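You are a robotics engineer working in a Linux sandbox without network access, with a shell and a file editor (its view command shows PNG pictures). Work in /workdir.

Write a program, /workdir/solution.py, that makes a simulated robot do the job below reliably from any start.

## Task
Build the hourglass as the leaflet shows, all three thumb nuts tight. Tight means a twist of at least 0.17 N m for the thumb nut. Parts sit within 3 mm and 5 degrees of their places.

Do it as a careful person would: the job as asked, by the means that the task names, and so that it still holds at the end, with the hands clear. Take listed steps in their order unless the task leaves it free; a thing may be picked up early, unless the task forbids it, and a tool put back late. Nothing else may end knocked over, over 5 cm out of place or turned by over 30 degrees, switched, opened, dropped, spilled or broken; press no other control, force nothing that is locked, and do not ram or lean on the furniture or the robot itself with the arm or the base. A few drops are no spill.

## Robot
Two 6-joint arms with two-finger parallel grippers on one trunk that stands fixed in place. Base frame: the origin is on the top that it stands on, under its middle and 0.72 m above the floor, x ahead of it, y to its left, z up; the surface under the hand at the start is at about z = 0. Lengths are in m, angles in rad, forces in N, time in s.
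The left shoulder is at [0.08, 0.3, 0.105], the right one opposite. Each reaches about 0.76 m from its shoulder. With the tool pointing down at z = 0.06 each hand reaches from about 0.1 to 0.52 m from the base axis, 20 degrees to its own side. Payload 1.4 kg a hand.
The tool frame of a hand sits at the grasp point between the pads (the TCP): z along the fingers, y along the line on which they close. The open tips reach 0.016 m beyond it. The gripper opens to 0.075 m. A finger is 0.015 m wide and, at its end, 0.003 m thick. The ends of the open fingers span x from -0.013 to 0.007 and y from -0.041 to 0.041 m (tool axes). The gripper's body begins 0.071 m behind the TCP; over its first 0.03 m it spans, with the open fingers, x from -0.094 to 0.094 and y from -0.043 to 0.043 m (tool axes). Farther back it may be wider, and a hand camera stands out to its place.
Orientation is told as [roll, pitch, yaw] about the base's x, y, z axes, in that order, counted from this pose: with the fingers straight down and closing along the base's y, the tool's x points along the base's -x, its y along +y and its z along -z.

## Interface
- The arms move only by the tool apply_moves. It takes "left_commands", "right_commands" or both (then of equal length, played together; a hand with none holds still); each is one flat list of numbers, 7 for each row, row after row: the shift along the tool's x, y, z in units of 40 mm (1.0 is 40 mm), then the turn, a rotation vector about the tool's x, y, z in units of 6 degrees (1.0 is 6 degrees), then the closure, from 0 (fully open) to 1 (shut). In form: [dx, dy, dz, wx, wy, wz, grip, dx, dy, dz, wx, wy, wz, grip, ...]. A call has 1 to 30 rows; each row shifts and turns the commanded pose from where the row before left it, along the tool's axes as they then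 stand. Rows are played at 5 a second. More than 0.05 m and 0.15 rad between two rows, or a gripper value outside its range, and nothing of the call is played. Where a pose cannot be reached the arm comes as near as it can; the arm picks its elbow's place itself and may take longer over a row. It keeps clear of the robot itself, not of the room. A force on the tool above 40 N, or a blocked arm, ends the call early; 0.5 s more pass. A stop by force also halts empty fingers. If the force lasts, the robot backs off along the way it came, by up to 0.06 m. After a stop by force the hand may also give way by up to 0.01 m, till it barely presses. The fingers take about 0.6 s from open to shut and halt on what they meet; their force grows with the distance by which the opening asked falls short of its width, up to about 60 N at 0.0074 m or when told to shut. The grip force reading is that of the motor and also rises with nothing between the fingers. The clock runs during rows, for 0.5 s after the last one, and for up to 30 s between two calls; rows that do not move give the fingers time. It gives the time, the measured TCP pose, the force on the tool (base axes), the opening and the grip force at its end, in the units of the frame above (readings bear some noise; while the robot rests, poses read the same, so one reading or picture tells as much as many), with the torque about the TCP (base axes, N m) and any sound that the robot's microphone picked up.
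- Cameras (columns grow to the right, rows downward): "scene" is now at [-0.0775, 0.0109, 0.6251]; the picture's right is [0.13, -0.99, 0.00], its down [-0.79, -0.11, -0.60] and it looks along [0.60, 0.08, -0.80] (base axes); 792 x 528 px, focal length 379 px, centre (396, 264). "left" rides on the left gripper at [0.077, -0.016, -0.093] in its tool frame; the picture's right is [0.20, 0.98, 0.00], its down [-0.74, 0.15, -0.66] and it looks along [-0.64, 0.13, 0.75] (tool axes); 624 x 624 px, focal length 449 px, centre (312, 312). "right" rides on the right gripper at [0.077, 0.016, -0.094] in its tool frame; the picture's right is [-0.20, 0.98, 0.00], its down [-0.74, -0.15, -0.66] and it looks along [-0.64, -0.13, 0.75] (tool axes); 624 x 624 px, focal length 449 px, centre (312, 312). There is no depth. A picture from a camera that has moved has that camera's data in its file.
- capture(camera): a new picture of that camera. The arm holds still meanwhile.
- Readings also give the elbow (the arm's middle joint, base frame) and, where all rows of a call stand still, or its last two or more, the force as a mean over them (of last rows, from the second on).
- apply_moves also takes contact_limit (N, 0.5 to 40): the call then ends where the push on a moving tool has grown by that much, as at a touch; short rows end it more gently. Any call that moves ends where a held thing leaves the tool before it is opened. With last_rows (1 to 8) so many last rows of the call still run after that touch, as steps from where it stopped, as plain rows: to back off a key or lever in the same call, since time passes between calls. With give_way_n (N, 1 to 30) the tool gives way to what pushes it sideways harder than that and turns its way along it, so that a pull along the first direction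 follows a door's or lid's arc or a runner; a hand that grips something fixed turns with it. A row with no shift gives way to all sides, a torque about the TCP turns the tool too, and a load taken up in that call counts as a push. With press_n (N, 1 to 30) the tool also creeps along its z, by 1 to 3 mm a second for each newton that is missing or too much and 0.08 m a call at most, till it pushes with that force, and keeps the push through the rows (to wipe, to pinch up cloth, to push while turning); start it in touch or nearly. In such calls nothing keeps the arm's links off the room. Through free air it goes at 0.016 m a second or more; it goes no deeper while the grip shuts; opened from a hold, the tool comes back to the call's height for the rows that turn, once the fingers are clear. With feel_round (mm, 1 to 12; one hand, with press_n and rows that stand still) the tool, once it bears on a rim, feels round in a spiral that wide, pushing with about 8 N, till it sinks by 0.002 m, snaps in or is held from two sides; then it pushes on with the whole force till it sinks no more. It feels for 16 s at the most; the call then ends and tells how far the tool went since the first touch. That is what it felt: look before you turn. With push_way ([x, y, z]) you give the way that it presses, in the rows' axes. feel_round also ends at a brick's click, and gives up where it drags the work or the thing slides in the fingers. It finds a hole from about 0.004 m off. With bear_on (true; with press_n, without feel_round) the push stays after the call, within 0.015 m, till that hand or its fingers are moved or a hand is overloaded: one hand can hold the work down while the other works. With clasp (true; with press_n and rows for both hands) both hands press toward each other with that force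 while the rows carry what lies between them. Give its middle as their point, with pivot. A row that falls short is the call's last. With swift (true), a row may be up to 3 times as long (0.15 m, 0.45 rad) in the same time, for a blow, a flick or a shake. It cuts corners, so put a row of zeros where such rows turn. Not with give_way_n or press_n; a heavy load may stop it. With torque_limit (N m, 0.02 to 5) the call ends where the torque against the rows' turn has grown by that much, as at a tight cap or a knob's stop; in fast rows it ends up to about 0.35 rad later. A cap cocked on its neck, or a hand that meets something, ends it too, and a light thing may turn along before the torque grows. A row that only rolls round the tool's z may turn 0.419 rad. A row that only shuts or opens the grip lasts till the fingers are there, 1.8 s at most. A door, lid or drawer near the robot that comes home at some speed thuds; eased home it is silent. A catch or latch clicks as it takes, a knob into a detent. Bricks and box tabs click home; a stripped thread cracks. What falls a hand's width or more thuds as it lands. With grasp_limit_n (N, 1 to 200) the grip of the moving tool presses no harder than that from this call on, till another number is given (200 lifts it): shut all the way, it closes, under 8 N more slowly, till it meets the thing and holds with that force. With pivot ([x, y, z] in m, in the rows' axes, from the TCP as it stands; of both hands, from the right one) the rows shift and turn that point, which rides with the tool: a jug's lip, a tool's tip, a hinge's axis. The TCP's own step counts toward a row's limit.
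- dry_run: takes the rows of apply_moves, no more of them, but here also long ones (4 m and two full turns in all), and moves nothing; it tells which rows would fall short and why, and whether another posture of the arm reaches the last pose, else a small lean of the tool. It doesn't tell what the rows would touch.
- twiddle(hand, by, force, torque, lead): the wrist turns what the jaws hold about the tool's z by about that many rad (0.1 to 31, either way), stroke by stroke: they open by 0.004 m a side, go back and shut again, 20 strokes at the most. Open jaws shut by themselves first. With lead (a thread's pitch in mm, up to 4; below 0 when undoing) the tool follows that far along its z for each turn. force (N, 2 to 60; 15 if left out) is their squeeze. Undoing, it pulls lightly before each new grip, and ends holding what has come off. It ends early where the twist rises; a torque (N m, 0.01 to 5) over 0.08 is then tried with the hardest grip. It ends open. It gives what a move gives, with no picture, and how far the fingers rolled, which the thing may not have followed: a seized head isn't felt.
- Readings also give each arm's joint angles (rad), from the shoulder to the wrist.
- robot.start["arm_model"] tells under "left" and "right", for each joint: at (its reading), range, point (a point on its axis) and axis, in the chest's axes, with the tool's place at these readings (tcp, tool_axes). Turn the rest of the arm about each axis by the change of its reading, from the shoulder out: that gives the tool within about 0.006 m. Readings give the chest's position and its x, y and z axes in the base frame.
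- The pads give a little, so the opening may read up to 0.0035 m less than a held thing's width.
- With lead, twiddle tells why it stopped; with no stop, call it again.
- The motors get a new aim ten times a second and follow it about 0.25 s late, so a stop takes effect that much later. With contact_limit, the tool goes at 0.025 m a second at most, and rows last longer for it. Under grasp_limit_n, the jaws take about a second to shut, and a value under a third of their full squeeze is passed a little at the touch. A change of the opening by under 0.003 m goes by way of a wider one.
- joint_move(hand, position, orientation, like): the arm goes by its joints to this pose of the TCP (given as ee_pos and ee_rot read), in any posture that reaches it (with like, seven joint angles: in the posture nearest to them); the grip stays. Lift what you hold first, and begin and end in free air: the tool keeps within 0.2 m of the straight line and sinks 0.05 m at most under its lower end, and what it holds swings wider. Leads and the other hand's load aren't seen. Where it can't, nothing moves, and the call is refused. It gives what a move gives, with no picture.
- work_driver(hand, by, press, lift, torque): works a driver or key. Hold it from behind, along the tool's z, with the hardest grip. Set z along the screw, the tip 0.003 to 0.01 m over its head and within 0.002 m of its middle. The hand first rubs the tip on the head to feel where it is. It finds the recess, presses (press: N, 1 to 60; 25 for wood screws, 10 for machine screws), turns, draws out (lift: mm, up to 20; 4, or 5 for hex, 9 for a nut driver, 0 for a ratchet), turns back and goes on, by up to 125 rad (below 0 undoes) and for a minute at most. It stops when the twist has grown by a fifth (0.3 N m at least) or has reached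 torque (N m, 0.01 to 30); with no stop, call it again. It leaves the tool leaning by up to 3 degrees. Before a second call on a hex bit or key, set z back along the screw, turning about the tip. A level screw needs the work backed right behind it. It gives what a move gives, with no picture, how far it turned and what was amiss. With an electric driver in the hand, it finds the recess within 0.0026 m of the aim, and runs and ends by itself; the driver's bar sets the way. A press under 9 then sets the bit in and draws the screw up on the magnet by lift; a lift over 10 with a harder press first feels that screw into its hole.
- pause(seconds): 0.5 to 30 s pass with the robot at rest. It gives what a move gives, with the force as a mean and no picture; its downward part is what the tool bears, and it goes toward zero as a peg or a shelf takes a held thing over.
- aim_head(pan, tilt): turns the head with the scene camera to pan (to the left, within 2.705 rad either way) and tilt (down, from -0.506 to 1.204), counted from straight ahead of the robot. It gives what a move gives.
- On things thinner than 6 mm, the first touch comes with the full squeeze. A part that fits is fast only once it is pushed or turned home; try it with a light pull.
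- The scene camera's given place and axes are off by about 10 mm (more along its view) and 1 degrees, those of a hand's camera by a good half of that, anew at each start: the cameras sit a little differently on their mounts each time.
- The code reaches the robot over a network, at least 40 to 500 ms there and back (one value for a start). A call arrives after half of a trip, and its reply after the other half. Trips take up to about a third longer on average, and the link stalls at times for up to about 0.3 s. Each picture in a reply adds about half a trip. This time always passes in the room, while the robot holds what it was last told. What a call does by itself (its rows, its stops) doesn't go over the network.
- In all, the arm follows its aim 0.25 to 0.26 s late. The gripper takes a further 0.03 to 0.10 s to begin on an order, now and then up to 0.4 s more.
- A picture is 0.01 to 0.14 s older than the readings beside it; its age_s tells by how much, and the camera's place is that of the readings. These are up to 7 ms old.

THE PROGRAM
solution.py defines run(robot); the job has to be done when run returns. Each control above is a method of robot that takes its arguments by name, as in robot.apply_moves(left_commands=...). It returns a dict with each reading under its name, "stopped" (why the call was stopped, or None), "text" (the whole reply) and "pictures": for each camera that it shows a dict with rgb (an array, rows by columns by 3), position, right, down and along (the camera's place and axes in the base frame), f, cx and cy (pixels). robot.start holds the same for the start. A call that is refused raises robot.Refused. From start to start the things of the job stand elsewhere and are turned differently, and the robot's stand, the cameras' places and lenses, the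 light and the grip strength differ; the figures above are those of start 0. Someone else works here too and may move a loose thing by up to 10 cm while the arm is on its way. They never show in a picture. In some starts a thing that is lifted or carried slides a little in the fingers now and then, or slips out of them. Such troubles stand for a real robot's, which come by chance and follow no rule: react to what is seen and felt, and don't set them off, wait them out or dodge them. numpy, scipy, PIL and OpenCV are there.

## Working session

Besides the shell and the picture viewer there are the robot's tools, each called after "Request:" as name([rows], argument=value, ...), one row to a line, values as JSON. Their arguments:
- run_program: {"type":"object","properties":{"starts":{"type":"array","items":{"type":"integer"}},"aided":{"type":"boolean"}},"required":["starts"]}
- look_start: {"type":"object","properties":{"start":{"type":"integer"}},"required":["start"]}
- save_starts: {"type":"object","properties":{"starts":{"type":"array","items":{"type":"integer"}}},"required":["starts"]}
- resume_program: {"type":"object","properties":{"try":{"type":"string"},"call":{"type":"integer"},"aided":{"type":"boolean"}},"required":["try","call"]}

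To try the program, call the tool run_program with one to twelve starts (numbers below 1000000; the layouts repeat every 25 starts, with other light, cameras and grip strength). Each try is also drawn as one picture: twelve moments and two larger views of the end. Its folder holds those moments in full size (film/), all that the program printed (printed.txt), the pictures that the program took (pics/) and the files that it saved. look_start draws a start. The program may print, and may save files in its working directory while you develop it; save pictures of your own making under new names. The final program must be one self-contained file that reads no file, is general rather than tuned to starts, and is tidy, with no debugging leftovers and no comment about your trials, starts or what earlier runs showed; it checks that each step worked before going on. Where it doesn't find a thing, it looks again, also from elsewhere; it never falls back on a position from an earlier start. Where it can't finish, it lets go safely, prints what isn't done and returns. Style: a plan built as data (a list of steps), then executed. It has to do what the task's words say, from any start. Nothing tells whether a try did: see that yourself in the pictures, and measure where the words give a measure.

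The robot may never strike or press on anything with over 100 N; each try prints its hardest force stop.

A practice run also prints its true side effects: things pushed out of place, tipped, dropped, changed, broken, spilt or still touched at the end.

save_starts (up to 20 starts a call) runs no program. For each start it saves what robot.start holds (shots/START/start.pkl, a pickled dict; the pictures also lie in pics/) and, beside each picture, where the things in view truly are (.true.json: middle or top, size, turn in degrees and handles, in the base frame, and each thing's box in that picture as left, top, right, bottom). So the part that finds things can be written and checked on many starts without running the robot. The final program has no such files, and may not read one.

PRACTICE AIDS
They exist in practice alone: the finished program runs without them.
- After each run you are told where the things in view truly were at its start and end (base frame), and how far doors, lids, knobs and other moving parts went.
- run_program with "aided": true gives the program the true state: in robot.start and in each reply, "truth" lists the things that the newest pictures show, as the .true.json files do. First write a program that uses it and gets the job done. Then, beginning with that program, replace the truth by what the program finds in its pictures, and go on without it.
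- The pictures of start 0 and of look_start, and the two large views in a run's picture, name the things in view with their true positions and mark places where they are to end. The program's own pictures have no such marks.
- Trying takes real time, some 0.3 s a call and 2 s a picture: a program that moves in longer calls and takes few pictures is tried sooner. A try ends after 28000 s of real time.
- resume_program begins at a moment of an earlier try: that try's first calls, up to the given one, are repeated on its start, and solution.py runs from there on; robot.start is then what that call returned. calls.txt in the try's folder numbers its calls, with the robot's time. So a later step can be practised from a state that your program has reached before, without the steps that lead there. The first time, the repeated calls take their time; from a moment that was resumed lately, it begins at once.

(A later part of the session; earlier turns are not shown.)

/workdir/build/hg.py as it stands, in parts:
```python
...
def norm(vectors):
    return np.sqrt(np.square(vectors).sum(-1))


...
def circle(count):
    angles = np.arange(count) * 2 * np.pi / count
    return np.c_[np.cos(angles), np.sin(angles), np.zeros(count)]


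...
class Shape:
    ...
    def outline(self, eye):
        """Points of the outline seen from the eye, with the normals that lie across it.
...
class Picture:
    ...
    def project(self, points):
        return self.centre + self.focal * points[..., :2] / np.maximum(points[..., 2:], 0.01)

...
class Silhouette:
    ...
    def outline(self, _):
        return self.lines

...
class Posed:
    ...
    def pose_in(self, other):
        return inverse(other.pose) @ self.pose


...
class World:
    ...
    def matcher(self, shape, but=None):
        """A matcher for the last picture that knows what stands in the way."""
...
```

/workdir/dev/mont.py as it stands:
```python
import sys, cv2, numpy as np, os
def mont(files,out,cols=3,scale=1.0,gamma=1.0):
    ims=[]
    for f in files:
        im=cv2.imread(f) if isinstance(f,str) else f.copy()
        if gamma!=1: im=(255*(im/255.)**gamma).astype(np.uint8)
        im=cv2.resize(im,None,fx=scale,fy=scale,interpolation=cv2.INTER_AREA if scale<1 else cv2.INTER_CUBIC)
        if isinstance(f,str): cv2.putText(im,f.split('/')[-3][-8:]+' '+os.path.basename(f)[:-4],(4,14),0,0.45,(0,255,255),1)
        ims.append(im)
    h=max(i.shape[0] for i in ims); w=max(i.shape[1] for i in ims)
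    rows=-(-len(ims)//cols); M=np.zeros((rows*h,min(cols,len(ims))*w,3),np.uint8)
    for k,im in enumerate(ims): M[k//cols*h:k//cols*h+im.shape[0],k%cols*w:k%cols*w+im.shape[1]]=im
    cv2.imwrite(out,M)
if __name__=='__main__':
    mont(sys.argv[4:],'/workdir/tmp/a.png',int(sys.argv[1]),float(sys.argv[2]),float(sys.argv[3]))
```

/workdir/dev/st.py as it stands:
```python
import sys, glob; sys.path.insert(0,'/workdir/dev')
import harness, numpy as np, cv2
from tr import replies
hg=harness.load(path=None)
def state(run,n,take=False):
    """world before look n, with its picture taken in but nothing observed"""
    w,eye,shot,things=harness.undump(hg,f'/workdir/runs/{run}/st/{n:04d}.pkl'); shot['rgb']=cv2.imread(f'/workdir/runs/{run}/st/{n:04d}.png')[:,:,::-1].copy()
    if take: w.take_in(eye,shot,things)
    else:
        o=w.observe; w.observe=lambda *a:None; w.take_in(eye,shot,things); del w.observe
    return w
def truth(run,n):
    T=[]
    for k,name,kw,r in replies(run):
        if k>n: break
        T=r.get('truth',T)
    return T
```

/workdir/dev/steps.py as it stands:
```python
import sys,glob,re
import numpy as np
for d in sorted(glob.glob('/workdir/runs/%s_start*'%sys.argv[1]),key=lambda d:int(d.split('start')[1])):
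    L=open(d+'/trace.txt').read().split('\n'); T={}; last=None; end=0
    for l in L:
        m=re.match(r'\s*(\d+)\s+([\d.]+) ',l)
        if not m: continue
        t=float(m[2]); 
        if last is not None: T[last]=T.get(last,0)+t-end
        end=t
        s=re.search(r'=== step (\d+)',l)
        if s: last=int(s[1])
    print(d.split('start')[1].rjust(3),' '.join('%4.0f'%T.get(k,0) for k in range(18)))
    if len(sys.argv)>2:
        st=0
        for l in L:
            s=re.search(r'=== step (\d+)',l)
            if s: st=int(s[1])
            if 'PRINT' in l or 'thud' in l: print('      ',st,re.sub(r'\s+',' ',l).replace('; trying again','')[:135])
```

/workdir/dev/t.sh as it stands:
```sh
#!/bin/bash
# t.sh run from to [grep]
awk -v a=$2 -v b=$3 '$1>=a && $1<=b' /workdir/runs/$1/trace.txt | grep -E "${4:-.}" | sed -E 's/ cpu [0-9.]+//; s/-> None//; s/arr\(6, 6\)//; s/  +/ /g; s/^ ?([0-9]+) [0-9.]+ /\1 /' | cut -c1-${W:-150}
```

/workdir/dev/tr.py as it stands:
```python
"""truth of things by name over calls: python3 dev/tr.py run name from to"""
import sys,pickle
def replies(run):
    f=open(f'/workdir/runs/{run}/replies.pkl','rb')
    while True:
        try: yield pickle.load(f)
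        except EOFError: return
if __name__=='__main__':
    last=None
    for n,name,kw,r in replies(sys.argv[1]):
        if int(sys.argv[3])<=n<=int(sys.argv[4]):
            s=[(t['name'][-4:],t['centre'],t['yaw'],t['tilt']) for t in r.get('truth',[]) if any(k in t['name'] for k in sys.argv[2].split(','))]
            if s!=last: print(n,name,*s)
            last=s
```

```bash
cd /workdir; f=runs/026_start65/trace.txt; n=$(grep -n " stroke " $f | sed -n 6p | cut -d: -f1); sed -n "$n,+24p" $f | cut -c1-120; grep " stroke " $f | awk '{printf "%s:%.1f/%.2f ", $2,$4*1000,$5}'; echo; python3 - <<'E'
import sys; sys.path.insert(0,'/workdir/dev')
from tr import replies
import numpy as np
for run in ('026_start65','026_start53','026_start72'):
  last=None; out=[]
  for n,name,kw,r in replies(run):
    if name=='apply_moves' and 'torque_limit' in kw:
        T=[x for x in r.get('truth',[]) if 'nut' in x['name'] and x['centre'][2]>.17]
        side=[k for k in kw if 'commands' in k][0][:-9]
        if T:
            x=min(T,key=lambda x:np.linalg.norm(np.array(x['centre'])-r[side+'_ee_pos']))
            out.append('%d/%s%s'%(x['centre'][2]*1000, '' if last is None else int((last-x['yaw'])%360),'S' if r['stopped'] else '')); last=x['yaw']
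  print(run,*out[:50])
E
```

```text
 885 1358.8  stroke 0.1781 0.09 0.024
 886 1359.8  open_to 0.04 -> None calls 1 cpu 0.0
 888 1366.8  glide arr(11, 4, 4) 0.042 -> None calls 2 cpu 0.0
 889 1366.8  look left cpu 0.3 top(0,11,-0) nut(-1,12,0)
 891 1369.1  glide P[498.7 185.1 196.5] 0.007 -> None calls 2 cpu 0.0
 893 1372.7  settle P[498.7 185.1 196.5] [0.503 0.189 0.186] arr(6, 6) -> True calls 2 cpu 0.0
 894 1374.6  shut 20 -> None calls 1 cpu 0.0 gap 23.5
 898 1385.0  glide arr(24, 4, 4) 0.022 -> None calls 4 cpu 0.1
 898 1385.0  stroke 0.1777 0.04 0.0235
 899 1386.1  open_to 0.04 -> None calls 1 cpu 0.0
 901 1393.0  glide arr(11, 4, 4) 0.042 -> None calls 2 cpu 0.0
 902 1393.0  look left cpu 0.3 top(-1,11,-0) nut(-2,12,-0)
 904 1395.5  glide P[497.8 185.  196.1] 0.007 -> None calls 2 cpu 0.0
 906 1397.4  settle P[497.8 185.  196.1] [0.502 0.189 0.186] arr(6, 6) -> True calls 2 cpu 0.0
 907 1399.3  shut 20 -> None calls 1 cpu 0.0 gap 24.0
 911 1410.1  glide arr(24, 4, 4) 0.022 -> None calls 4 cpu 0.1
 911 1410.1  stroke 0.1773 0.06 0.024
 912 1411.2  open_to 0.04 -> None calls 1 cpu 0.0
 913 1412.1  restart  -> None calls 1 cpu 0.0
 915 1419.0  glide arr(11, 4, 4) 0.042 -> None calls 2 cpu 0.0
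 916 1419.0  look left cpu 0.2 top(-1,10,-0) nut(-2,12,1)
 918 1421.1  glide P[497.9 184.6 195.9] 0.007 -> None calls 2 cpu 0.0
 920 1424.5  settle P[497.9 184.6 195.9] [0.502 0.189 0.186] arr(6, 6) -> True calls 2 cpu 0.0
 921 1426.4  shut 20 -> None calls 1 cpu 0.0 gap 24.0
 925 1436.9  glide arr(24, 4, 4) 0.022 -> None calls 4 cpu 0.0
1203.0:179.6/0.09 1239.9:179.3/0.04 1274.4:179.0/0.07 1298.7:178.7/0.06 1330.0:178.5/0.04 1358.8:178.1/0.09 1385.0:177.7/0.04 1410.1:177.3/0.06 1436.9:177.1/0.03 1461.0:176.7/0.08 1485.4:176.6/0.03 1508.8:176.3/0.04 1531.5:175.7/0.08 1557.8:175.6/0.03 1586.1:174.6/0.06 1614.3:174.1/0.08 1637.2:173.9/0.07 1672.2:173.6/0.06 1697.3:173.4/0.10 1809.3:179.9/0.04 1829.2:179.7/0.06 1848.6:179.4/0.01 1868.2:179.0/0.05 1889.9:178.8/0.06 1908.0:178.5/0.05 1926.0:178.2/0.03 1944.2:177.9/0.04 1964.6:177.6/0.05 1984.4:177.2/0.04 2009.1:176.9/0.06 2027.0:176.7/0.06 2046.8:176.3/0.07 2067.3:176.0/0.05 2085.2:175.8/0.00 2103.0:175.5/0.07 2120.8:175.2/0.01 2138.7:174.9/0.07 2160.6:174.6/-0.13 2176.0:174.5/-0.04 2194.9:174.5/0.18 2215.8:174.5/0.17 2376.1:180.0/0.04 2398.8:179.7/0.05 
026_start65 188/ 188/57 187/61 187/58 187/67 187/53 187/67 187/52 186/64 186/54 186/65 186/55 186/66 186/54 185/63 185/55 185/64 185/57 185/62 185/57 184/62 184/56 184/61 184/58 184/62 184/57 183/65 183/53 183/64 183/54 183/62 183/57 182/62 182/57 182/59 182/53 182/41 182/0 182/1 182/1 188/335 187/120 187/119 187/119 186/119 186/120 186/119 185/120 185/119 185/119
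026_start53 188/ 188/55 187/63 187/56 187/64 187/54 187/64 187/55 186/67 186/53 186/62 186/56 186/63 186/54 185/66 185/55 185/63 185/55 185/65 185/53 184/65 184/55 184/66 184/52 184/60 184/52 183/67 183/52 183/66 183/56 183/63 183/54 182/65 182/52 182/65 182/56 182/39 182/1 182/0 182/1 182/0 182/1 182/0 182/1 188/162 188/59 187/70 187/57 187/72 187/59
026_start72 188/ 187/110 187/110 187/110 186/109 186/111 186/110 185/110 185/110 185/109 185/110 184/110 184/109 184/110 183/109 183/109 183/108 182/109 182/109 182/92S 182/2 182/1S 188/295 188/68 187/68 187/69 187/70 187/69 187/70 186/70 186/70 186/70 186/70 186/69 185/69 185/69 185/68 185/70 185/68 184/70 184/69 184/70 184/70 184/71 183/69 183/70 183/70 183/70 183/70 182/69
```

```bash
cd /workdir; cat > tmp/t2.py <<'E'
import sys,glob; sys.path.insert(0,'/workdir/dev')
from tr import replies
import numpy as np
for d in sorted(glob.glob('runs/026_*')):
  run=d[5:]; out=[]; prev=None; free=[]; fd=[]
  for n,name,kw,r in replies(run):
    if name!='apply_moves': continue
    side=[k for k in kw if 'commands' in k][0][:-9]
    T=[x for x in r.get('truth',[]) if 'nut' in x['name'] and x['centre'][2]>.17]; F=[x for x in r.get('truth',[]) if 'foot' in x['name'] or 'marble top' in x['name']]
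    if not T or not F: prev=None; continue
    x=min(T,key=lambda x:np.linalg.norm(np.array(x['centre'])-r[side+'_ee_pos'])); f=F[-1]
    if 'torque_limit' in kw and prev and prev[1]['name']==f['name']:
        c=np.reshape(kw[side+'_commands'],(-1,7)); cmd=np.linalg.norm(c[:,3:6],axis=1).sum()*6
        df=(prev[1]['yaw']-f['yaw']+180)%360-180; dn=(prev[0]['yaw']-x['yaw']+90)%360-90-df
        tw=r[side+'_ft_torque'][2]
        if dn>0.8*cmd and not r['stopped']: free.append(tw); fd.append(np.linalg.norm(np.subtract(f['centre'],prev[1]['centre']))*1000)
        else: out.append('%d:%d/%d f%d %.2f%s'%(x['centre'][2]*1000,dn,cmd,df,tw,'S' if r['stopped'] else ''))
    prev=(x,f)
  if free: print(run[-2:],'free',len(free),np.percentile(free,[0,10,50,90,100]).round(2),'drag %.1f'%np.mean(fd),' | '.join(out[:14]))
E
python3 tmp/t2.py | cut -c1-420
```

```text
53 free 69 [0.   0.02 0.05 0.07 0.09] drag 0.0 182:38/67 f1 0.10 | 182:1/53 f0 0.13 | 182:0/66 f0 0.08 | 182:1/54 f0 0.14 | 182:0/66 f0 0.06 | 182:1/53 f0 0.14 | 182:0/68 f0 0.09 | 182:1/53 f0 0.16 | 182:41/60 f0 0.06 | 182:0/68 f0 0.08 | 182:1/62 f0 0.09 | 182:0/69 f0 0.08 | 182:1/62 f0 0.10
54 free 3 [0.03 0.03 0.03 0.08 0.09] drag 0.0 
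60 free 78 [0.01 0.02 0.05 0.07 0.11] drag 0.0 182:37/58 f0 0.10 | 182:1/74 f0 0.28 | 182:5/57 f0 0.11 | 182:0/75 f0 0.09 | 182:1/56 f0 0.13 | 182:37/56 f0 0.23 | 182:1/74 f0 -0.16S
62 free 58 [0.01 0.02 0.05 0.08 0.09] drag 0.0 182:35/65 f0 0.18 | 182:1/56 f0 0.16
64 free 69 [-0.01  0.02  0.05  0.07  0.1 ] drag 0.0 182:39/54 f0 0.22 | 182:1/76 f0 -0.13S | 182:102/111 f0 -0.09S | 182:3/111 f0 -0.03S | 182:0/111 f0 -0.14S
65 free 58 [0.   0.03 0.05 0.07 0.09] drag 0.0 182:41/64 f0 0.31 | 182:0/57 f0 0.10 | 182:0/63 f0 0.18 | 182:1/57 f0 0.09 | 182:30/120 f0 -0.13S | 182:2/120 f0 -0.04S | 182:0/120 f0 0.18 | 182:1/121 f0 0.17 | 182:0/121 f0 -0.03S
67 free 31 [0.01 0.02 0.05 0.07 0.2 ] drag 0.0 182:4/112 f0 0.07 | 182:2/110 f0 0.03 | 182:0/110 f0 -0.03S | 182:1/110 f0 0.06 | 182:1/111 f0 0.00 | 182:0/111 f0 -0.14S | 182:1/109 f0 0.06 | 182:0/111 f0 0.05 | 182:0/110 f0 -0.03S | 182:1/120 f0 0.03 | 182:1/121 f0 0.03 | 182:0/119 f0 0.07 | 182:0/121 f1 0.08 | 182:-1/121 f1 -0.12S
72 free 60 [0.   0.02 0.05 0.07 0.09] drag 0.0 182:92/110 f0 -0.12S | 182:2/110 f0 0.30 | 182:1/111 f0 -0.11S | 182:25/70 f2 0.18 | 182:2/70 f0 0.13 | 182:1/70 f2 0.00S | 182:1/69 f3 -0.01S | 182:2/70 f0 0.22 | 182:0/70 f2 0.15 | 182:0/71 f0 -0.09S | 182:0/69 f0 -0.09S
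73 free 45 [-0.01  0.02  0.05  0.07  0.1 ] drag 0.1 182:25/66 f0 0.17 | 182:4/56 f0 0.25 | 182:1/68 f0 0.17 | 182:1/52 f0 0.22 | 182:1/67 f0 0.17 | 182:0/54 f0 0.25 | 182:1/68 f0 0.18 | 182:0/52 f0 0.13
74 free 40 [0.01 0.03 0.05 0.08 0.12] drag 0.0 182:19/59 f1 0.08 | 182:4/52 f0 0.17 | 182:0/62 f0 0.08 | 182:1/50 f0 0.21 | 182:1/61 f0 0.14 | 182:1/50 f0 0.20 | 182:1/63 f0 0.15 | 182:1/49 f0 0.22 | 182:1/59 f0 0.14 | 182:0/52 f0 0.23 | 182:1/58 f0 0.18 | 182:0/53 f0 0.24 | 182:1/62 f2 0.01 | 182:0/49 f2 0.02S
```

```bash
cd /workdir; python3 dev/steps.py 026 1 2>/dev/null | grep -A14 "start54\|^54" | cut -c1-200 | head -24; cat src/90_scout.py
```

```text
# ---------------------------------------------------------------- scouting

CLEAR_RAYS = unit(np.array([[0, -0.28, 1], [0, -0.52, 1], [-0.4, -0.45, 1], [0.4, -0.45, 1]]))
SEARCH_ORDER = (FOOT, TOP, LEAFLET, PLANT, COLUMN, BOARD, BULB, CORK, COLLAR, NUT)
PARKED = np.array([0.0, -0.15, 1.3, 1.45, 0.0, 0.0])
TABLE_SPOTS = np.array(list(itertools.product(np.arange(-0.05, 0.85, 0.05),
                                              np.arange(-0.9, 0.9, 0.05), [0.01])))


class Scout:
    """Brings the cameras to where they can see what is needed."""

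    def __init__(self, world, movers):
        self.world, self.movers = world, movers
        self.parked, self.calibrated, self.at_work = set(), set(), None
        self.hopes = np.ones(len(TABLE_SPOTS))   # that something there has been overlooked

    def lift_hands(self):
        self.world.take_in("scene", self.world.robot.start["pictures"]["scene"])
        self.comb(SEARCH_ORDER[:4])
        for mover in self.movers.values():
            mover.rise()

    def survey(self):
        """Finds the parts, first with the head's camera and then from nearer by."""
        world = self.world
        self.sweep_head(SEARCH_ORDER[:7], (0.7, -0.7))
        for mover in self.movers.values():
            self.park(mover)
        self.sweep_head(SEARCH_ORDER, (-0.55, 0.1, 0.7))
        if not world.foot.found:
            self.search(FOOT)
        mover = self.nearest(world.foot.middle)
        with contextlib.suppress(Trouble):
            self.ready(next(other for other in self.movers.values() if other is not mover))
        self.ready(mover)
        for thing in world.found():
            if thing.found and not thing.seen_near and thing.shape not in SCENERY:
                if norm(thing.middle - mover.arm.base) < 0.75:
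                    self.view(mover, thing.middle, 0.3, thing)
                    self.comb(SEARCH_ORDER)
        for thing in world.things:
            if not thing.found and thing.shape not in SCENERY:
                with contextlib.suppress(Trouble):
                    self.search(thing.shape)

    def nearest(self, point):
        """The arm for looking at a point; one that is at work is preferred."""
        return min(self.movers.values(), key=lambda mover: norm(point - mover.arm.base)
                   + 0.1 * (mover in self.parked) - 0.15 * (mover in self.calibrated))

    def make_way(self, mover):
        for other in self.movers.values():
            if other is not mover:
                self.park(other)
        self.parked.discard(mover)
        self.at_work = mover

    def ready(self, mover):
        """Clears the other arm away, and learns this one's errors if they are not known."""
        self.make_way(mover)
        eyes = []
        for views in range(8 * (mover not in self.calibrated)):
            self.view(mover, self.world.foot.middle, 0.3, self.world.foot, eyes)
            self.comb(SEARCH_ORDER)
            if views >= 2 and mover.arm.knows_tips and self.world.sees(self.world.foot):
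                self.calibrated.add(mover)
                break
            if not self.world.foot.found:
                break
        if mover not in self.calibrated:
            raise Trouble("the hand's camera doesn't make out the foot")

    def park(self, mover):
        """Folds an arm up and turns it aside."""
        if mover in self.parked:
            return
        postures = np.tile(PARKED, (14, 1))
        postures[:, 0] = mover.arm.sign * np.arange(14) * 0.11
        clear = mover.room().clearance(postures)
        mover.travel(postures[(clear + 10 * MM * abs(postures[:, 0])).argmax()])
        self.parked.add(mover)

    def glance(self, point):
        """Looks at a point with the head's camera."""
        way = point - self.world.head.pose[:3, 3]
        self.world.robot.aim_head(pan=float(heading(way)),
                                  tilt=float(min(np.arctan2(-way[2], norm(way[:2])), 1.2)))
        self.world.look("scene")

    def sweep_head(self, shapes, pans):
        for pan in pans:
            self.world.robot.aim_head(pan=pan, tilt=0.9)
            self.world.look("scene")
            self.comb(shapes)

    def comb(self, shapes, fallen=(), around=None):
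        """Forgets what is not where it was, and searches the last picture for these shapes."""
        world = self.world
        for thing in world.found():
            built_on = thing is world.foot and world.bulb.fitted
            if thing.parent is world.base and not built_on:
                if thing.misses > min(thing.sightings - 1, 1) or world.is_false(thing):
                    world.forget(thing)
        for shape in shapes:
            columns = [thing.middle for thing in world.loose(COLUMN)]
            if shape is not BOARD:
                world.discover(shape, around=around)
            elif columns:
                world.discover(shape, around=np.median(columns, 0))
            if shape in fallen or shape is BULB and world.pictures > 3:
                world.discover(shape, True, around)
        spots = carry(inverse(world.camera.pose), TABLE_SPOTS)
        seen = world.matcher(None).visible(spots)
        self.hopes[seen] *= np.clip(1.3 * norm(spots[seen]) - 0.25, 0.15, 0.9)

    def view(self, mover, point, distance, thing=None, eyes=None):
        """Looks at a point with a hand's camera, from elsewhere than the eyes listed."""
        eyes = [] if eyes is None else eyes

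        def dislike(rays):
            return 8 * (rays[:, 2] + 0.75) ** 2 + sum(
                9 * np.exp(-norm(rays - unit(point - eye)) / 0.4) for eye in eyes)

        gap = None if mover.arm.knows_tips else FULL_GAP
        posture = self.vantage(mover, point, distance, dislike, [thing], gap)
        if posture is not None:
            self.make_way(mover)
            with contextlib.suppress(Barred):
                mover.travel(posture, gap)
        self.world.look(mover.arm.side)
        eyes.append(mover.arm.camera.pose[:3, 3])

    def watch(self, mover, point):
        """Brings the other hand's camera to see from the side what this hand does at a point."""
        view = unit((point - mover.arm.camera.pose[:3, 3]) * [1, 1, 0])

        def dislike(rays):
            return 30 * (rays @ view) ** 2 + 20 * (rays[:, 2] + 0.35) ** 2

        for other in self.calibrated - {mover}:
            posture = self.vantage(other, point, 0.22, dislike, [self.world.foot, mover.arm.held])
            if posture is not None:
                self.parked.discard(other)
                with contextlib.suppress(Trouble):
                    other.travel(posture)

    def eyes(self):
        """The cameras of the hands that are not parked, that of the hand at work first."""
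        movers = [mover for mover in self.movers.values() if mover not in self.parked]
        return [mover.arm.side for mover in sorted(movers, key=lambda mover: mover is not self.at_work)]

    def vantage(self, mover, point, distance, dislike, things, gap=None):
        """A posture from which the hand's camera sees the things at a point, if there is one."""
        arm = mover.arm
        axes, spots, sizes = np.indices((len(HAND_AXES), len(CLEAR_RAYS), 4)).reshape(3, -1)
        cameras, scales = (HAND_AXES @ arm.camera.local)[axes], 1.3 ** sizes
        rays = dot(cameras[:, :3, :3], CLEAR_RAYS[spots, None])
        cameras[:, :3, 3] = point - rays * distance * scales[:, None]
        tools = cameras @ inverse(arm.camera.local)
        postures, spare = arm.solve(tools)
        costs = (6 * scales + 2 * norm((postures - arm.joints) * LEVERS) + 2 * (spots > 0)
                 + dislike(rays) + 100 * np.maximum(0.2 - tools[:, 2, 3], 0) ** 1.5
                 + 10 * np.maximum(abs(postures[:, 0]) - 1.2, 0)
                 + np.where((spare > 0.08) & (tools[:, 2, 3] > 0.12), 0, np.inf))
        best = costs.argsort()[:300]
        best = best[np.isfinite(costs[best])]
        clear = mover.room(gap).clearance(postures[best]) if len(best) else np.zeros(1)
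        if clear.max() <= 8 * MM:
            return None
        wanted = 20 * MM if mover in self.calibrated else 45 * MM
        costs = costs[best] + 1000 * np.maximum(wanted - clear, 0) + 100 * (clear <= 8 * MM)
        screens = [(solid, other.pose) for other in self.world.found() if other not in things
                   for solid in other.shape.solids]
        screens += [(solid, other.frames[link] @ local) for other in self.world.arms.values()
                    if other.held for _, link, local, solid in other.body(other.gap)]
        for solid, pose in screens:
            local = carry(inverse(pose), np.vstack([point, cameras[best, :3, 3]]))
            costs += 4 * solid.crosses(local[0], local[1:], 8 * MM)
        return postures[best[costs.argmin()]]

    def search(self, shape, around=None):
        """Looks where it is most likely to be, until one more thing of this shape is found."""
        world = self.world
        missing = sum(not thing.found for thing in world.all_of(shape))
        self.hopes = np.maximum(self.hopes / self.hopes[world.in_reach(TABLE_SPOTS)].max(), 0.02)
        if around is not None:
            self.hopes += 10 * np.exp(-(norm(TABLE_SPOTS[:, :2] - around[:2]) / 0.12) ** 2)
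        eyes = []
        for eye in 3 * ["hand"] * world.foot.found + 3 * ["head"] + 9 * ["hand"]:
            spot = self.likeliest_spot(shape)
            if eye == "head":
                for mover in self.movers.values():
                    self.park(mover)
                self.glance(spot)
            else:
                self.view(self.nearest(spot), spot, 0.33, eyes=eyes)
            self.hopes[norm(TABLE_SPOTS - spot) < 0.1] *= 0.5
            self.comb(SEARCH_ORDER, fallen=[shape])
            if sum(not thing.found for thing in world.all_of(shape)) < missing:
                return
        raise Trouble(f"a {shape.name} is nowhere to be seen")

    def likeliest_spot(self, shape):
        world = self.world
        middle = np.mean(world.bench, 0) if world.bench else np.array([0.35, 0, 0])
        odds = (self.hopes * world.in_reach(TABLE_SPOTS, spread_of(shape))
                * np.exp(-(norm(TABLE_SPOTS - middle) / 0.3) ** 2))
        nearness = np.exp(-(norm(TABLE_SPOTS - TABLE_SPOTS[:, None]) / 0.1) ** 2)
        return TABLE_SPOTS[(nearness @ odds).argmax()]
```

```bash
cd /workdir; python3 dev/steps.py 026 | cut -c1-220 | head -30; grep -nE "=== step|PRINT" runs/026_start54/trace.txt | sed -n 9,30p | cut -c1-110
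```

```text
 53    9   86   77   67   39  111   60   53   63   89   69   85  573  541  317    0    0    0
 54    9   89  113  165   56  179  106   74  728   66  583  186  127    0    0    0    0    0
 60    8   76   83  197   62   52   74  122  121  108   71  110  587  428  312    0    0    0
 61    8   88   91  965    0    0    0    0    0    0    0    0    0    0    0    0    0    0
 62   10  124  112  166  101   74   87  141  127  145  124  207  653  437    0    0    0    0
 64    8   90  260  111  110  134   77  146  122   93  137   97  405  445  341    0    0    0
 65    9   63   80  226   74   75  113  106   92   93   69  113  618  503  173    0    0    0
 67    9   98  248  340   69  114   96  100   79  101  280  118  737  272    0    0    0    0
 70    9   72   99  107   60   52   68  100   86  122  125  245    0    0    0    0    0    0
 72    9  124   87  107   62   64  102   66   90  191   98  110  416  643  278    0    0    0
 73    9   99   89  132   65   88   85   91   96   80  284  113  785  285    0    0    0    0
 74    9   62  102  163   75  116  110  143   70   98   73  127 1254    0    0    0    0    0
344: 382  611.2 === step 6 put a collar on rod 2
351: 386  620.7 PRINT   the brass collar lies otherwise than it seemed; trying again
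354: 387  622.5 === step 6 put a collar on rod 2
415: 453  717.4 === step 7 put a collar on rod 3
456: 500  791.8 === step 8 put a column on rod 1
687: 828 1212.2 PRINT   the walnut column doesn't go on; trying again
692: 836 1227.2 === step 8 put a column on rod 1
821:1045 1519.9 === step 9 put a column on rod 2
867:1087 1585.4 === step 10 put a column on rod 3
1083:1364 1944.4 PRINT   the walnut column doesn't go on; trying again
1090:1371 1956.1 === step 10 put a column on rod 3
1217:1529 2168.8 === step 11 put the marble top on
1288:1665 2354.7 === step 12 screw a thumb nut onto rod 1
1297:1672 2368.0 PRINT   the thumb nut lies otherwise than it seemed; trying again
1300:1674 2370.9 === step 12 screw a thumb nut onto rod 1
```

```bash
cd /workdir; W=170 dev/t.sh 026_start54 500 680 "choose_pick|watch|dip|is_on|line_up|look.*top|ready" | head -12;  W=190 dev/t.sh 026_start54 535 620 "look|dip|line " | head -42
```

```text
500 choose_pick World [column,column,column] column False -> <3.5 left [344. 189. 66.] tilt 27> calls 0
524 watch left [0.395 0.467 0.183]
530 line_up left column 5.585 [0. 0.]
547 dip [0. 0.] 0.006 -0.0005614 [ 0.002 0.038 -0.002 -0.003 -0. 0.007]
549 line_up left column 5.585 [0. 0.]
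558 dip [0. 0.] 0.006 -0.0005261 [-0.001 0.04 -0.008 0.004 -0.003 0.001]
560 line_up left column 5.585 [0. 0.]
599 dip [0. 0.] 0.006 -0.002397 [ 0.002 0.043 -0.004 0.005 0.001 0.004]
602 line_up left column 5.585 [0.001 0. ]
659 dip [0.001 0. ] 0.006 -0.001494 [ 0.001 0.044 -0.002 0.001 0.001 0.001]
662 line_up left column 5.585 [-0.001 0. ]
671 dip [-0.001 0. ] 0.006 -0.0008631 [ 0.001 0.049 -0.004 0.006 0.001 -0.003]
536 look left foot(-17,7,-1) colu(-18,4,5 t2/0)
537 look right foot(-17,7,-1) bulb(-16,7,-0) coll(-17,6,-0) coll(-16,6,-1) coll(-18,8,-1) ring(-16,7,-0) colu(-16,6,2)
537 line 5.021 [-2.4 -4.4 -0.6 -0.1 -0. -0.1]
541 look left foot(-17,7,-1) colu(-15,6,2)
542 look right foot(-17,7,-1) bulb(-16,7,-0) coll(-17,6,-0) coll(-16,6,-1) coll(-18,8,-1) ring(-16,7,-0) colu(-15,6,2)
542 line 2.009 [ 0.4 -1.8 -0.6 -0.1 -0.3 0.3]
545 look left foot(-17,7,-1) colu(-15,6,2)
546 look right foot(-17,7,-1) bulb(-16,7,-0) coll(-17,6,-0) coll(-16,6,-1) coll(-18,9,-1) ring(-16,7,-0) colu(-15,6,1)
546 line 0.8495 [ 0.4 -0.5 -0.4 -0. -0.3 0.3]
547 dip [0. 0.] 0.006 -0.0005614 [ 0.002 0.038 -0.002 -0.003 -0. 0.007]
550 look left foot(-17,7,-1) colu(-15,6,3)
551 look right foot(-17,7,-1) bulb(-16,7,-0) coll(-17,6,-0) coll(-16,6,-1) coll(-18,9,-1) ring(-16,7,-0) colu(-15,6,2)
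551 line 1.566 [ 0. -0.8 -1.3 -0.1 -0.3 0.4]
556 look left foot(-16,7,-1) colu(-15,6,2)
557 look right foot(-17,7,-1) bulb(-16,7,-0) coll(-17,6,-0) coll(-16,6,-1) coll(-18,9,-1) ring(-16,7,-0) colu(-15,6,1)
557 line 0.5962 [-0.4 0. 0.1 0.1 -0.3 0.3]
558 dip [0. 0.] 0.006 -0.0005261 [-0.001 0.04 -0.008 0.004 -0.003 0.001]
561 look left foot(-16,7,-1) colu(-15,6,3)
562 look right foot(-16,7,-1) bulb(-16,7,-0) coll(-17,6,-0) coll(-16,6,-1) coll(-18,9,-1) ring(-16,7,-0) colu(-15,6,2)
562 line 2.284 [-2. -0.8 -0.7 0. -0.2 0.3]
570 look left foot(-16,7,-1) colu(-16,6,2 t3/2)
571 look right foot(-16,7,-1) bulb(-16,7,-0) coll(-17,6,-0) coll(-16,6,-1) coll(-18,9,-1) ring(-16,7,-0) held?(-16,6,2 t3/2)
571 line 2.814 [-2.3 -1.2 0.2 -0.2 -0.6 0.9]
579 look left foot(-16,7,-1) colu(-16,7,3 t2/2)
580 look right foot(-16,7,-1) bulb(-16,7,-0) coll(-17,6,-0) coll(-16,6,-1) coll(-18,9,-1) ring(-16,7,-0) held?(-16,7,3 t2/2)
580 line 3.718 [-3.5 -0.6 -0.2 -0.2 -0.5 0.9]
588 look left foot(-16,7,-1) colu(-15,6,3 t3/3)
589 look right foot(-16,7,-1) bulb(-16,7,-0) coll(-17,6,-0) coll(-16,6,-1) coll(-18,9,-1) ring(-16,7,-0) held?(-15,6,3 t3/3)
589 line 1.86 [-1.4 0. -0.2 -0.2 -0.5 1. ]
597 look left foot(-16,7,-1) colu(-16,7,3 t3/3)
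598 look right foot(-16,7,-1) bulb(-16,7,-0) coll(-17,6,-0) coll(-16,6,-1) coll(-18,9,-1) ring(-16,7,-0) held?(-16,7,3 t3/3)
598 line 1.696 [-0.6 0.6 -0.4 -0.3 -0.6 1.3]
599 dip [0. 0.] 0.006 -0.002397 [ 0.002 0.043 -0.004 0.005 0.001 0.004]
603 look left foot(-17,7,-1) colu(-16,6,4 t3/3)
604 look right foot(-17,7,-1) bulb(-16,7,-0) coll(-17,6,-0) coll(-16,6,-1) coll(-18,9,-1) ring(-16,7,-0) held?(-16,6,4 t3/3)
604 line 2.614 [-1.1 0.8 -1.7 -0.4 -0.5 1.3]
612 look left foot(-17,7,-1) colu(-16,6,3 t3/3)
613 look right foot(-17,7,-1) bulb(-16,7,-0) coll(-17,6,-0) coll(-16,6,-1) coll(-18,9,-1) ring(-16,7,-0) held?(-16,6,3 t3/3)
613 line 1.776 [ 0.9 -0.2 -0.4 -0.4 -0.6 1.3]
```

```bash
cd /workdir; cat dev/zoom.py | head -30; python3 dev/mont.py 2 0.9 0.8 runs/026_start54/ov/0545.jpg runs/026_start54/ov/0546.jpg; python3 dev/tr.py 026_start54 "column,foot" 545 547 | cut -c1-250
```

```text
"""python3 dev/zoom.py run:n:shapeName ... -> tmp/a.png (raw and overlay crops about the held or named thing)"""
import sys; sys.path.insert(0,'/workdir/dev')
from st import *; from hg import *
from mont import mont
def crop(run,n,name,S=420):
    w=state(run,n,True); raw=cv2.imread(f'/workdir/runs/{run}/st/{n:04d}.png')
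    ts=[t for t in w.found() if name in t.shape.name]; t=min(ts,key=lambda t:norm(t.middle-w.arms['left' if w.eye=='scene' else w.eye].pose[:3,3]))
    P=w.picture.project(w.matcher(t.shape,t).outline(t.pose_in(w.camera))[0]); c=(P.min(0)+P.max(0))/2; h=max(np.ptp(P,axis=0))*.6+6; s=S/2/h
    M=np.array([[s,0,S/2-s*c[0]],[0,s,S/2-s*c[1]]]); im=cv2.warpAffine(raw,M,(S,S),flags=cv2.INTER_CUBIC); im=(255*(im/255.)**.7).astype(np.uint8); ov=im.copy()
    for q in P@M[:,:2].T+M[:,2]: cv2.circle(ov,tuple(int(x*8) for x in q),10,(0,255,0) if w.sees(t) else (0,0,255),-1,cv2.LINE_AA,3)
    return im,ov
if __name__=='__main__':
    L=[crop(a.split(':')[0],int(a.split(':')[1]),a.split(':')[2]) for a in sys.argv[1:]]
    mont([l[0] for l in L]+[l[1] for l in L],'/workdir/tmp/a.png',len(L))
545 capture ('foot', [0.375, 0.424, 0.092], -167.0, 0) ('lumn', [0.441, 0.265, 0.067], -136.0, 0) ('lumn', [0.398, 0.223, 0.067], -136.0, 0) ('lumn', [0.41, 0.46, 0.246], -134.0, 1)
547 apply_moves ('foot', [0.375, 0.424, 0.092], -167.0, 0) ('lumn', [0.441, 0.265, 0.067], -136.0, 0) ('lumn', [0.398, 0.223, 0.067], -136.0, 0) ('lumn', [0.411, 0.46, 0.243], -134.0, 2)
```

View /workdir/tmp/a.png

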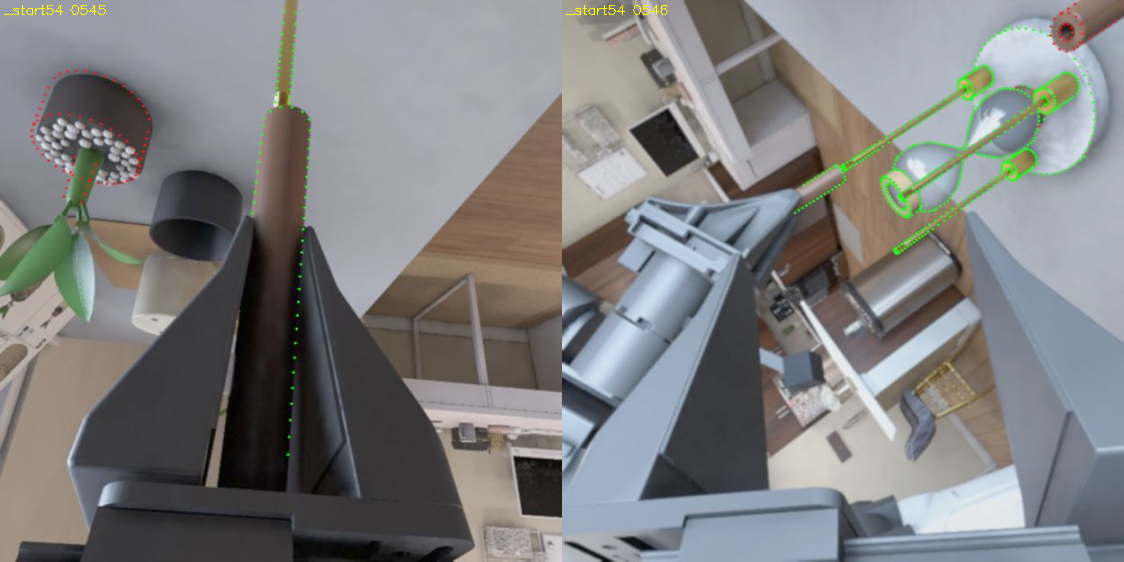

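```bash
cd /workdir; cat > tmp/z2.py <<'E'
import sys; sys.path.insert(0,'/workdir/dev')
from st import *; from hg import *
from mont import mont
L=[];M_=[]
for a in sys.argv[1:]:
    run,n=a.split(':'); n=int(n)
    w=state(run,n,True); raw=cv2.imread(f'/workdir/runs/{run}/st/{n:04d}.png'); t=next(a.held for a in w.arms.values() if a.held)
    c=w.picture.project(t.pose_in(w.camera)[None,:3,3])[0]; S=330; s=S/110
    M=np.array([[s,0,S/2-s*c[0]],[0,s,S/2-s*c[1]]]); im=cv2.warpAffine(raw,M,(S,S),flags=cv2.INTER_CUBIC); im=(255*(im/255.)**.8).astype(np.uint8); ov=im.copy()
    for u in (t,w.foot):
        P=w.picture.project(w.matcher(u.shape,u).outline(u.pose_in(w.camera))[0])
        for q in P@M[:,:2].T+M[:,2]: cv2.circle(ov,tuple(int(x*8) for x in q),9,(0,255,0) if u is t else (255,0,0),-1,cv2.LINE_AA,3)
    L.append(im); M_.append(ov)
mont(L+M_,'/workdir/tmp/a.png',len(L))
E
python3 tmp/z2.py 026_start54:536 026_start54:537 026_start54:545 026_start54:546;  W=190 dev/t.sh 026_start54 505 536 "look|shut"
```

```text
505 look left foot(-17,7,-1) boar(-12,7,-0) plan bulb(-16,7,-0) colu(-12,7,-1) coll(-17,6,-0) colu(-11,6,-1) coll(-16,6,-1 t3/0) colu(-13,8,-1) ring(-16,7,-0)
509 look left foot(-17,7,-1) boar(-12,7,-0) plan(-18,6,0) bulb(-16,7,-0) coll(-17,6,-0) colu(-11,6,-1) coll(-16,6,-1 t2/0)
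513 look left colu(-11,6,-1)
516 shut 48 calls 1 gap 15.8
519 look left foot(-17,7,-1) boar(-13,8,-0) bulb(-16,7,-0) coll(-17,6,-0) colu(-12,6,-0) coll(-16,6,-1 t2/0) ring(-16,7,-0)
522 look left foot(-17,7,-1) plan(-18,6,0) colu(-15,7,0)
531 look left foot(-17,7,-1) colu(-16,7,4)
532 look right foot(-17,7,-1) bulb(-16,7,-0) coll(-17,6,-0) coll(-16,6,-1) coll(-18,8,-1) ring(-16,7,-0) colu(-15,7,0 t2/1)
536 look left foot(-17,7,-1) colu(-18,4,5 t2/0)
```

View /workdir/tmp/a.png

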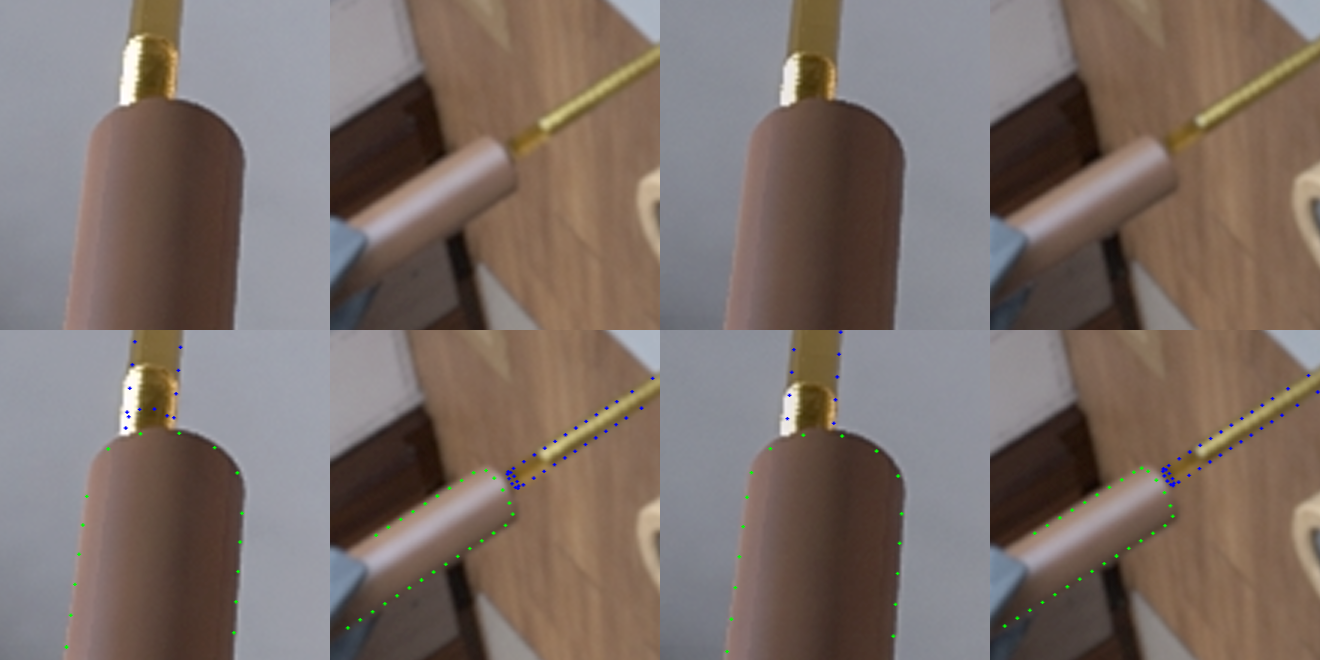

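```bash
cd /workdir; for s in 61 62 67 73 54; do echo "== $s"; grep -A700 -m1 "=== step 3" runs/026_start$s/trace.txt | awk '/=== step 4/{exit} {print}' | grep -E "choose_pick.*-> <[0-9]|shut|set_down|PRINT|bring" | sed -E 's/ cpu [0-9.]+//; s/-> None//; s/World //; s/  +/ /g; s/calls [0-9]+//' | cut -c1-100 | head -14; done; W=150 dev/t.sh 026_start61 130 230 "look|shut|bring" | sed -E 's/(foot|coll|colu|nut|boar|leaf|ring|top|plan)\([^)]*\)//g; s/ +/ /g' | head -24
```

```text
== 61
 114 187.2 choose_pick [bulb] bulb True -> <17.7 left [555. 391. 27.] tilt 135> 
 131 212.6 shut 32  gap 56.0
 134 214.7 set_down left Places arr(104,)
 148 235.8 choose_pick [bulb] bulb False -> <3.1 left [319. 322. 28.] tilt 75> 
 161 251.2 shut 36  gap 24.1
 164 253.3 bring left bulb
 760 1100.8 PRINT the glass bulb has not stayed in its place; trying again
 767 1124.5 PRINT no glass bulb can be taken as it lies; trying again
 769 1133.2 choose_pick [bulb] bulb True -> <19.8 right [507. 92. 41.] tilt 45> 
 774 1143.1 PRINT there is no free way for the arm; trying again
 775 1144.8 choose_pick [bulb] bulb True -> <19.8 right [507. 92. 41.] tilt 45> 
 775 1144.8 PRINT there is no free way for the arm; trying again
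 776 1147.6 choose_pick [bulb] bulb True -> <19.8 right [507. 92. 41.] tilt 45> 
 776 1147.6 PRINT there is no free way for the arm; trying again
== 62
 103 245.6 choose_pick [bulb] bulb False -> <9.5 left [630. 166. 28.] tilt 60> 
 134 308.3 shut 36  gap 23.6
 137 311.3 bring left bulb
== 67
 181 355.1 choose_pick [bulb] bulb True -> <20.7 left [706. 143. 26.] tilt 135> 
 200 388.5 shut 32  gap 56.0
 203 390.9 set_down left Places arr(156,)
 203 390.9 PRINT there is no free way for the arm; trying again
 205 395.4 set_down left Places arr(156,)
 205 395.4 PRINT there is no free way for the arm; trying again
 206 398.7 set_down left Places arr(156,)
 206 398.7 PRINT there is no free way for the arm; trying again
 207 402.0 set_down left Places arr(156,)
 207 402.0 PRINT there is no free way for the arm; trying again
 208 405.0 set_down left Places arr(156,)
 208 405.0 PRINT there is no free way for the arm; trying again
 209 408.2 set_down left Places arr(156,)
 247 462.5 choose_pick [bulb] bulb False -> <1.9 right [164. 99. 28.] tilt 60> 
== 73
 115 198.2 choose_pick [bulb] bulb True -> <14.5 left [621. 178. 28.] tilt -60> 
 134 228.1 shut 32  gap 54.2
 137 230.5 set_down left Places arr(91,)
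 161 271.8 choose_pick [bulb] bulb False -> <0.5 left [284. 301. 76.] tilt 27> 
 173 288.8 shut 36  gap 23.9
 176 291.7 bring left bulb
== 54
 117 211.0 choose_pick [bulb] bulb True -> <13.4 left [506. 94. 55.] tilt 90> 
 147 260.8 shut 32  gap 55.5
 150 263.4 set_down left Places arr(52,)
 179 314.2 choose_pick [bulb] bulb False -> <0.4 left [213. 2. 76.] tilt 27> 
 190 330.5 shut 36  gap 24.1
 193 333.5 bring left bulb
131 shut 32 calls 1 gap 56.0
134 look left bulb(-0,3,1 t91/91) 
137 look left plan bulb(-0,1,2 t91/92)
140 look left plan bulb(-1,0,1 t91/91)
147 look left bulb(0,3,1 t90/90) 
148 look left bulb(0,3,1 t90/90) 
152 look left bulb(0,4,1 t90/90)
156 look left bulb(0,4,1 t90/90)
159 look left bulb(1,3,1 t90/90)
161 shut 36 calls 1 gap 24.1
164 look left bulb(-2,2,8 t81/72)
164 bring left bulb
169 look left held?(-27,10,-9 t1/30)
171 look scene co
176 look left held?(-56,13,-58 t5/79)
185 look left held?(-60,11,-58 t4/78)
195 look left held?(-60,10,-59 t4/79)
205 look left held?(-60,11,-60 t4/80)
215 look left held?(-59,12,-60 t4/81)
224 look left held?(-60,10,-60 t4/81)
```

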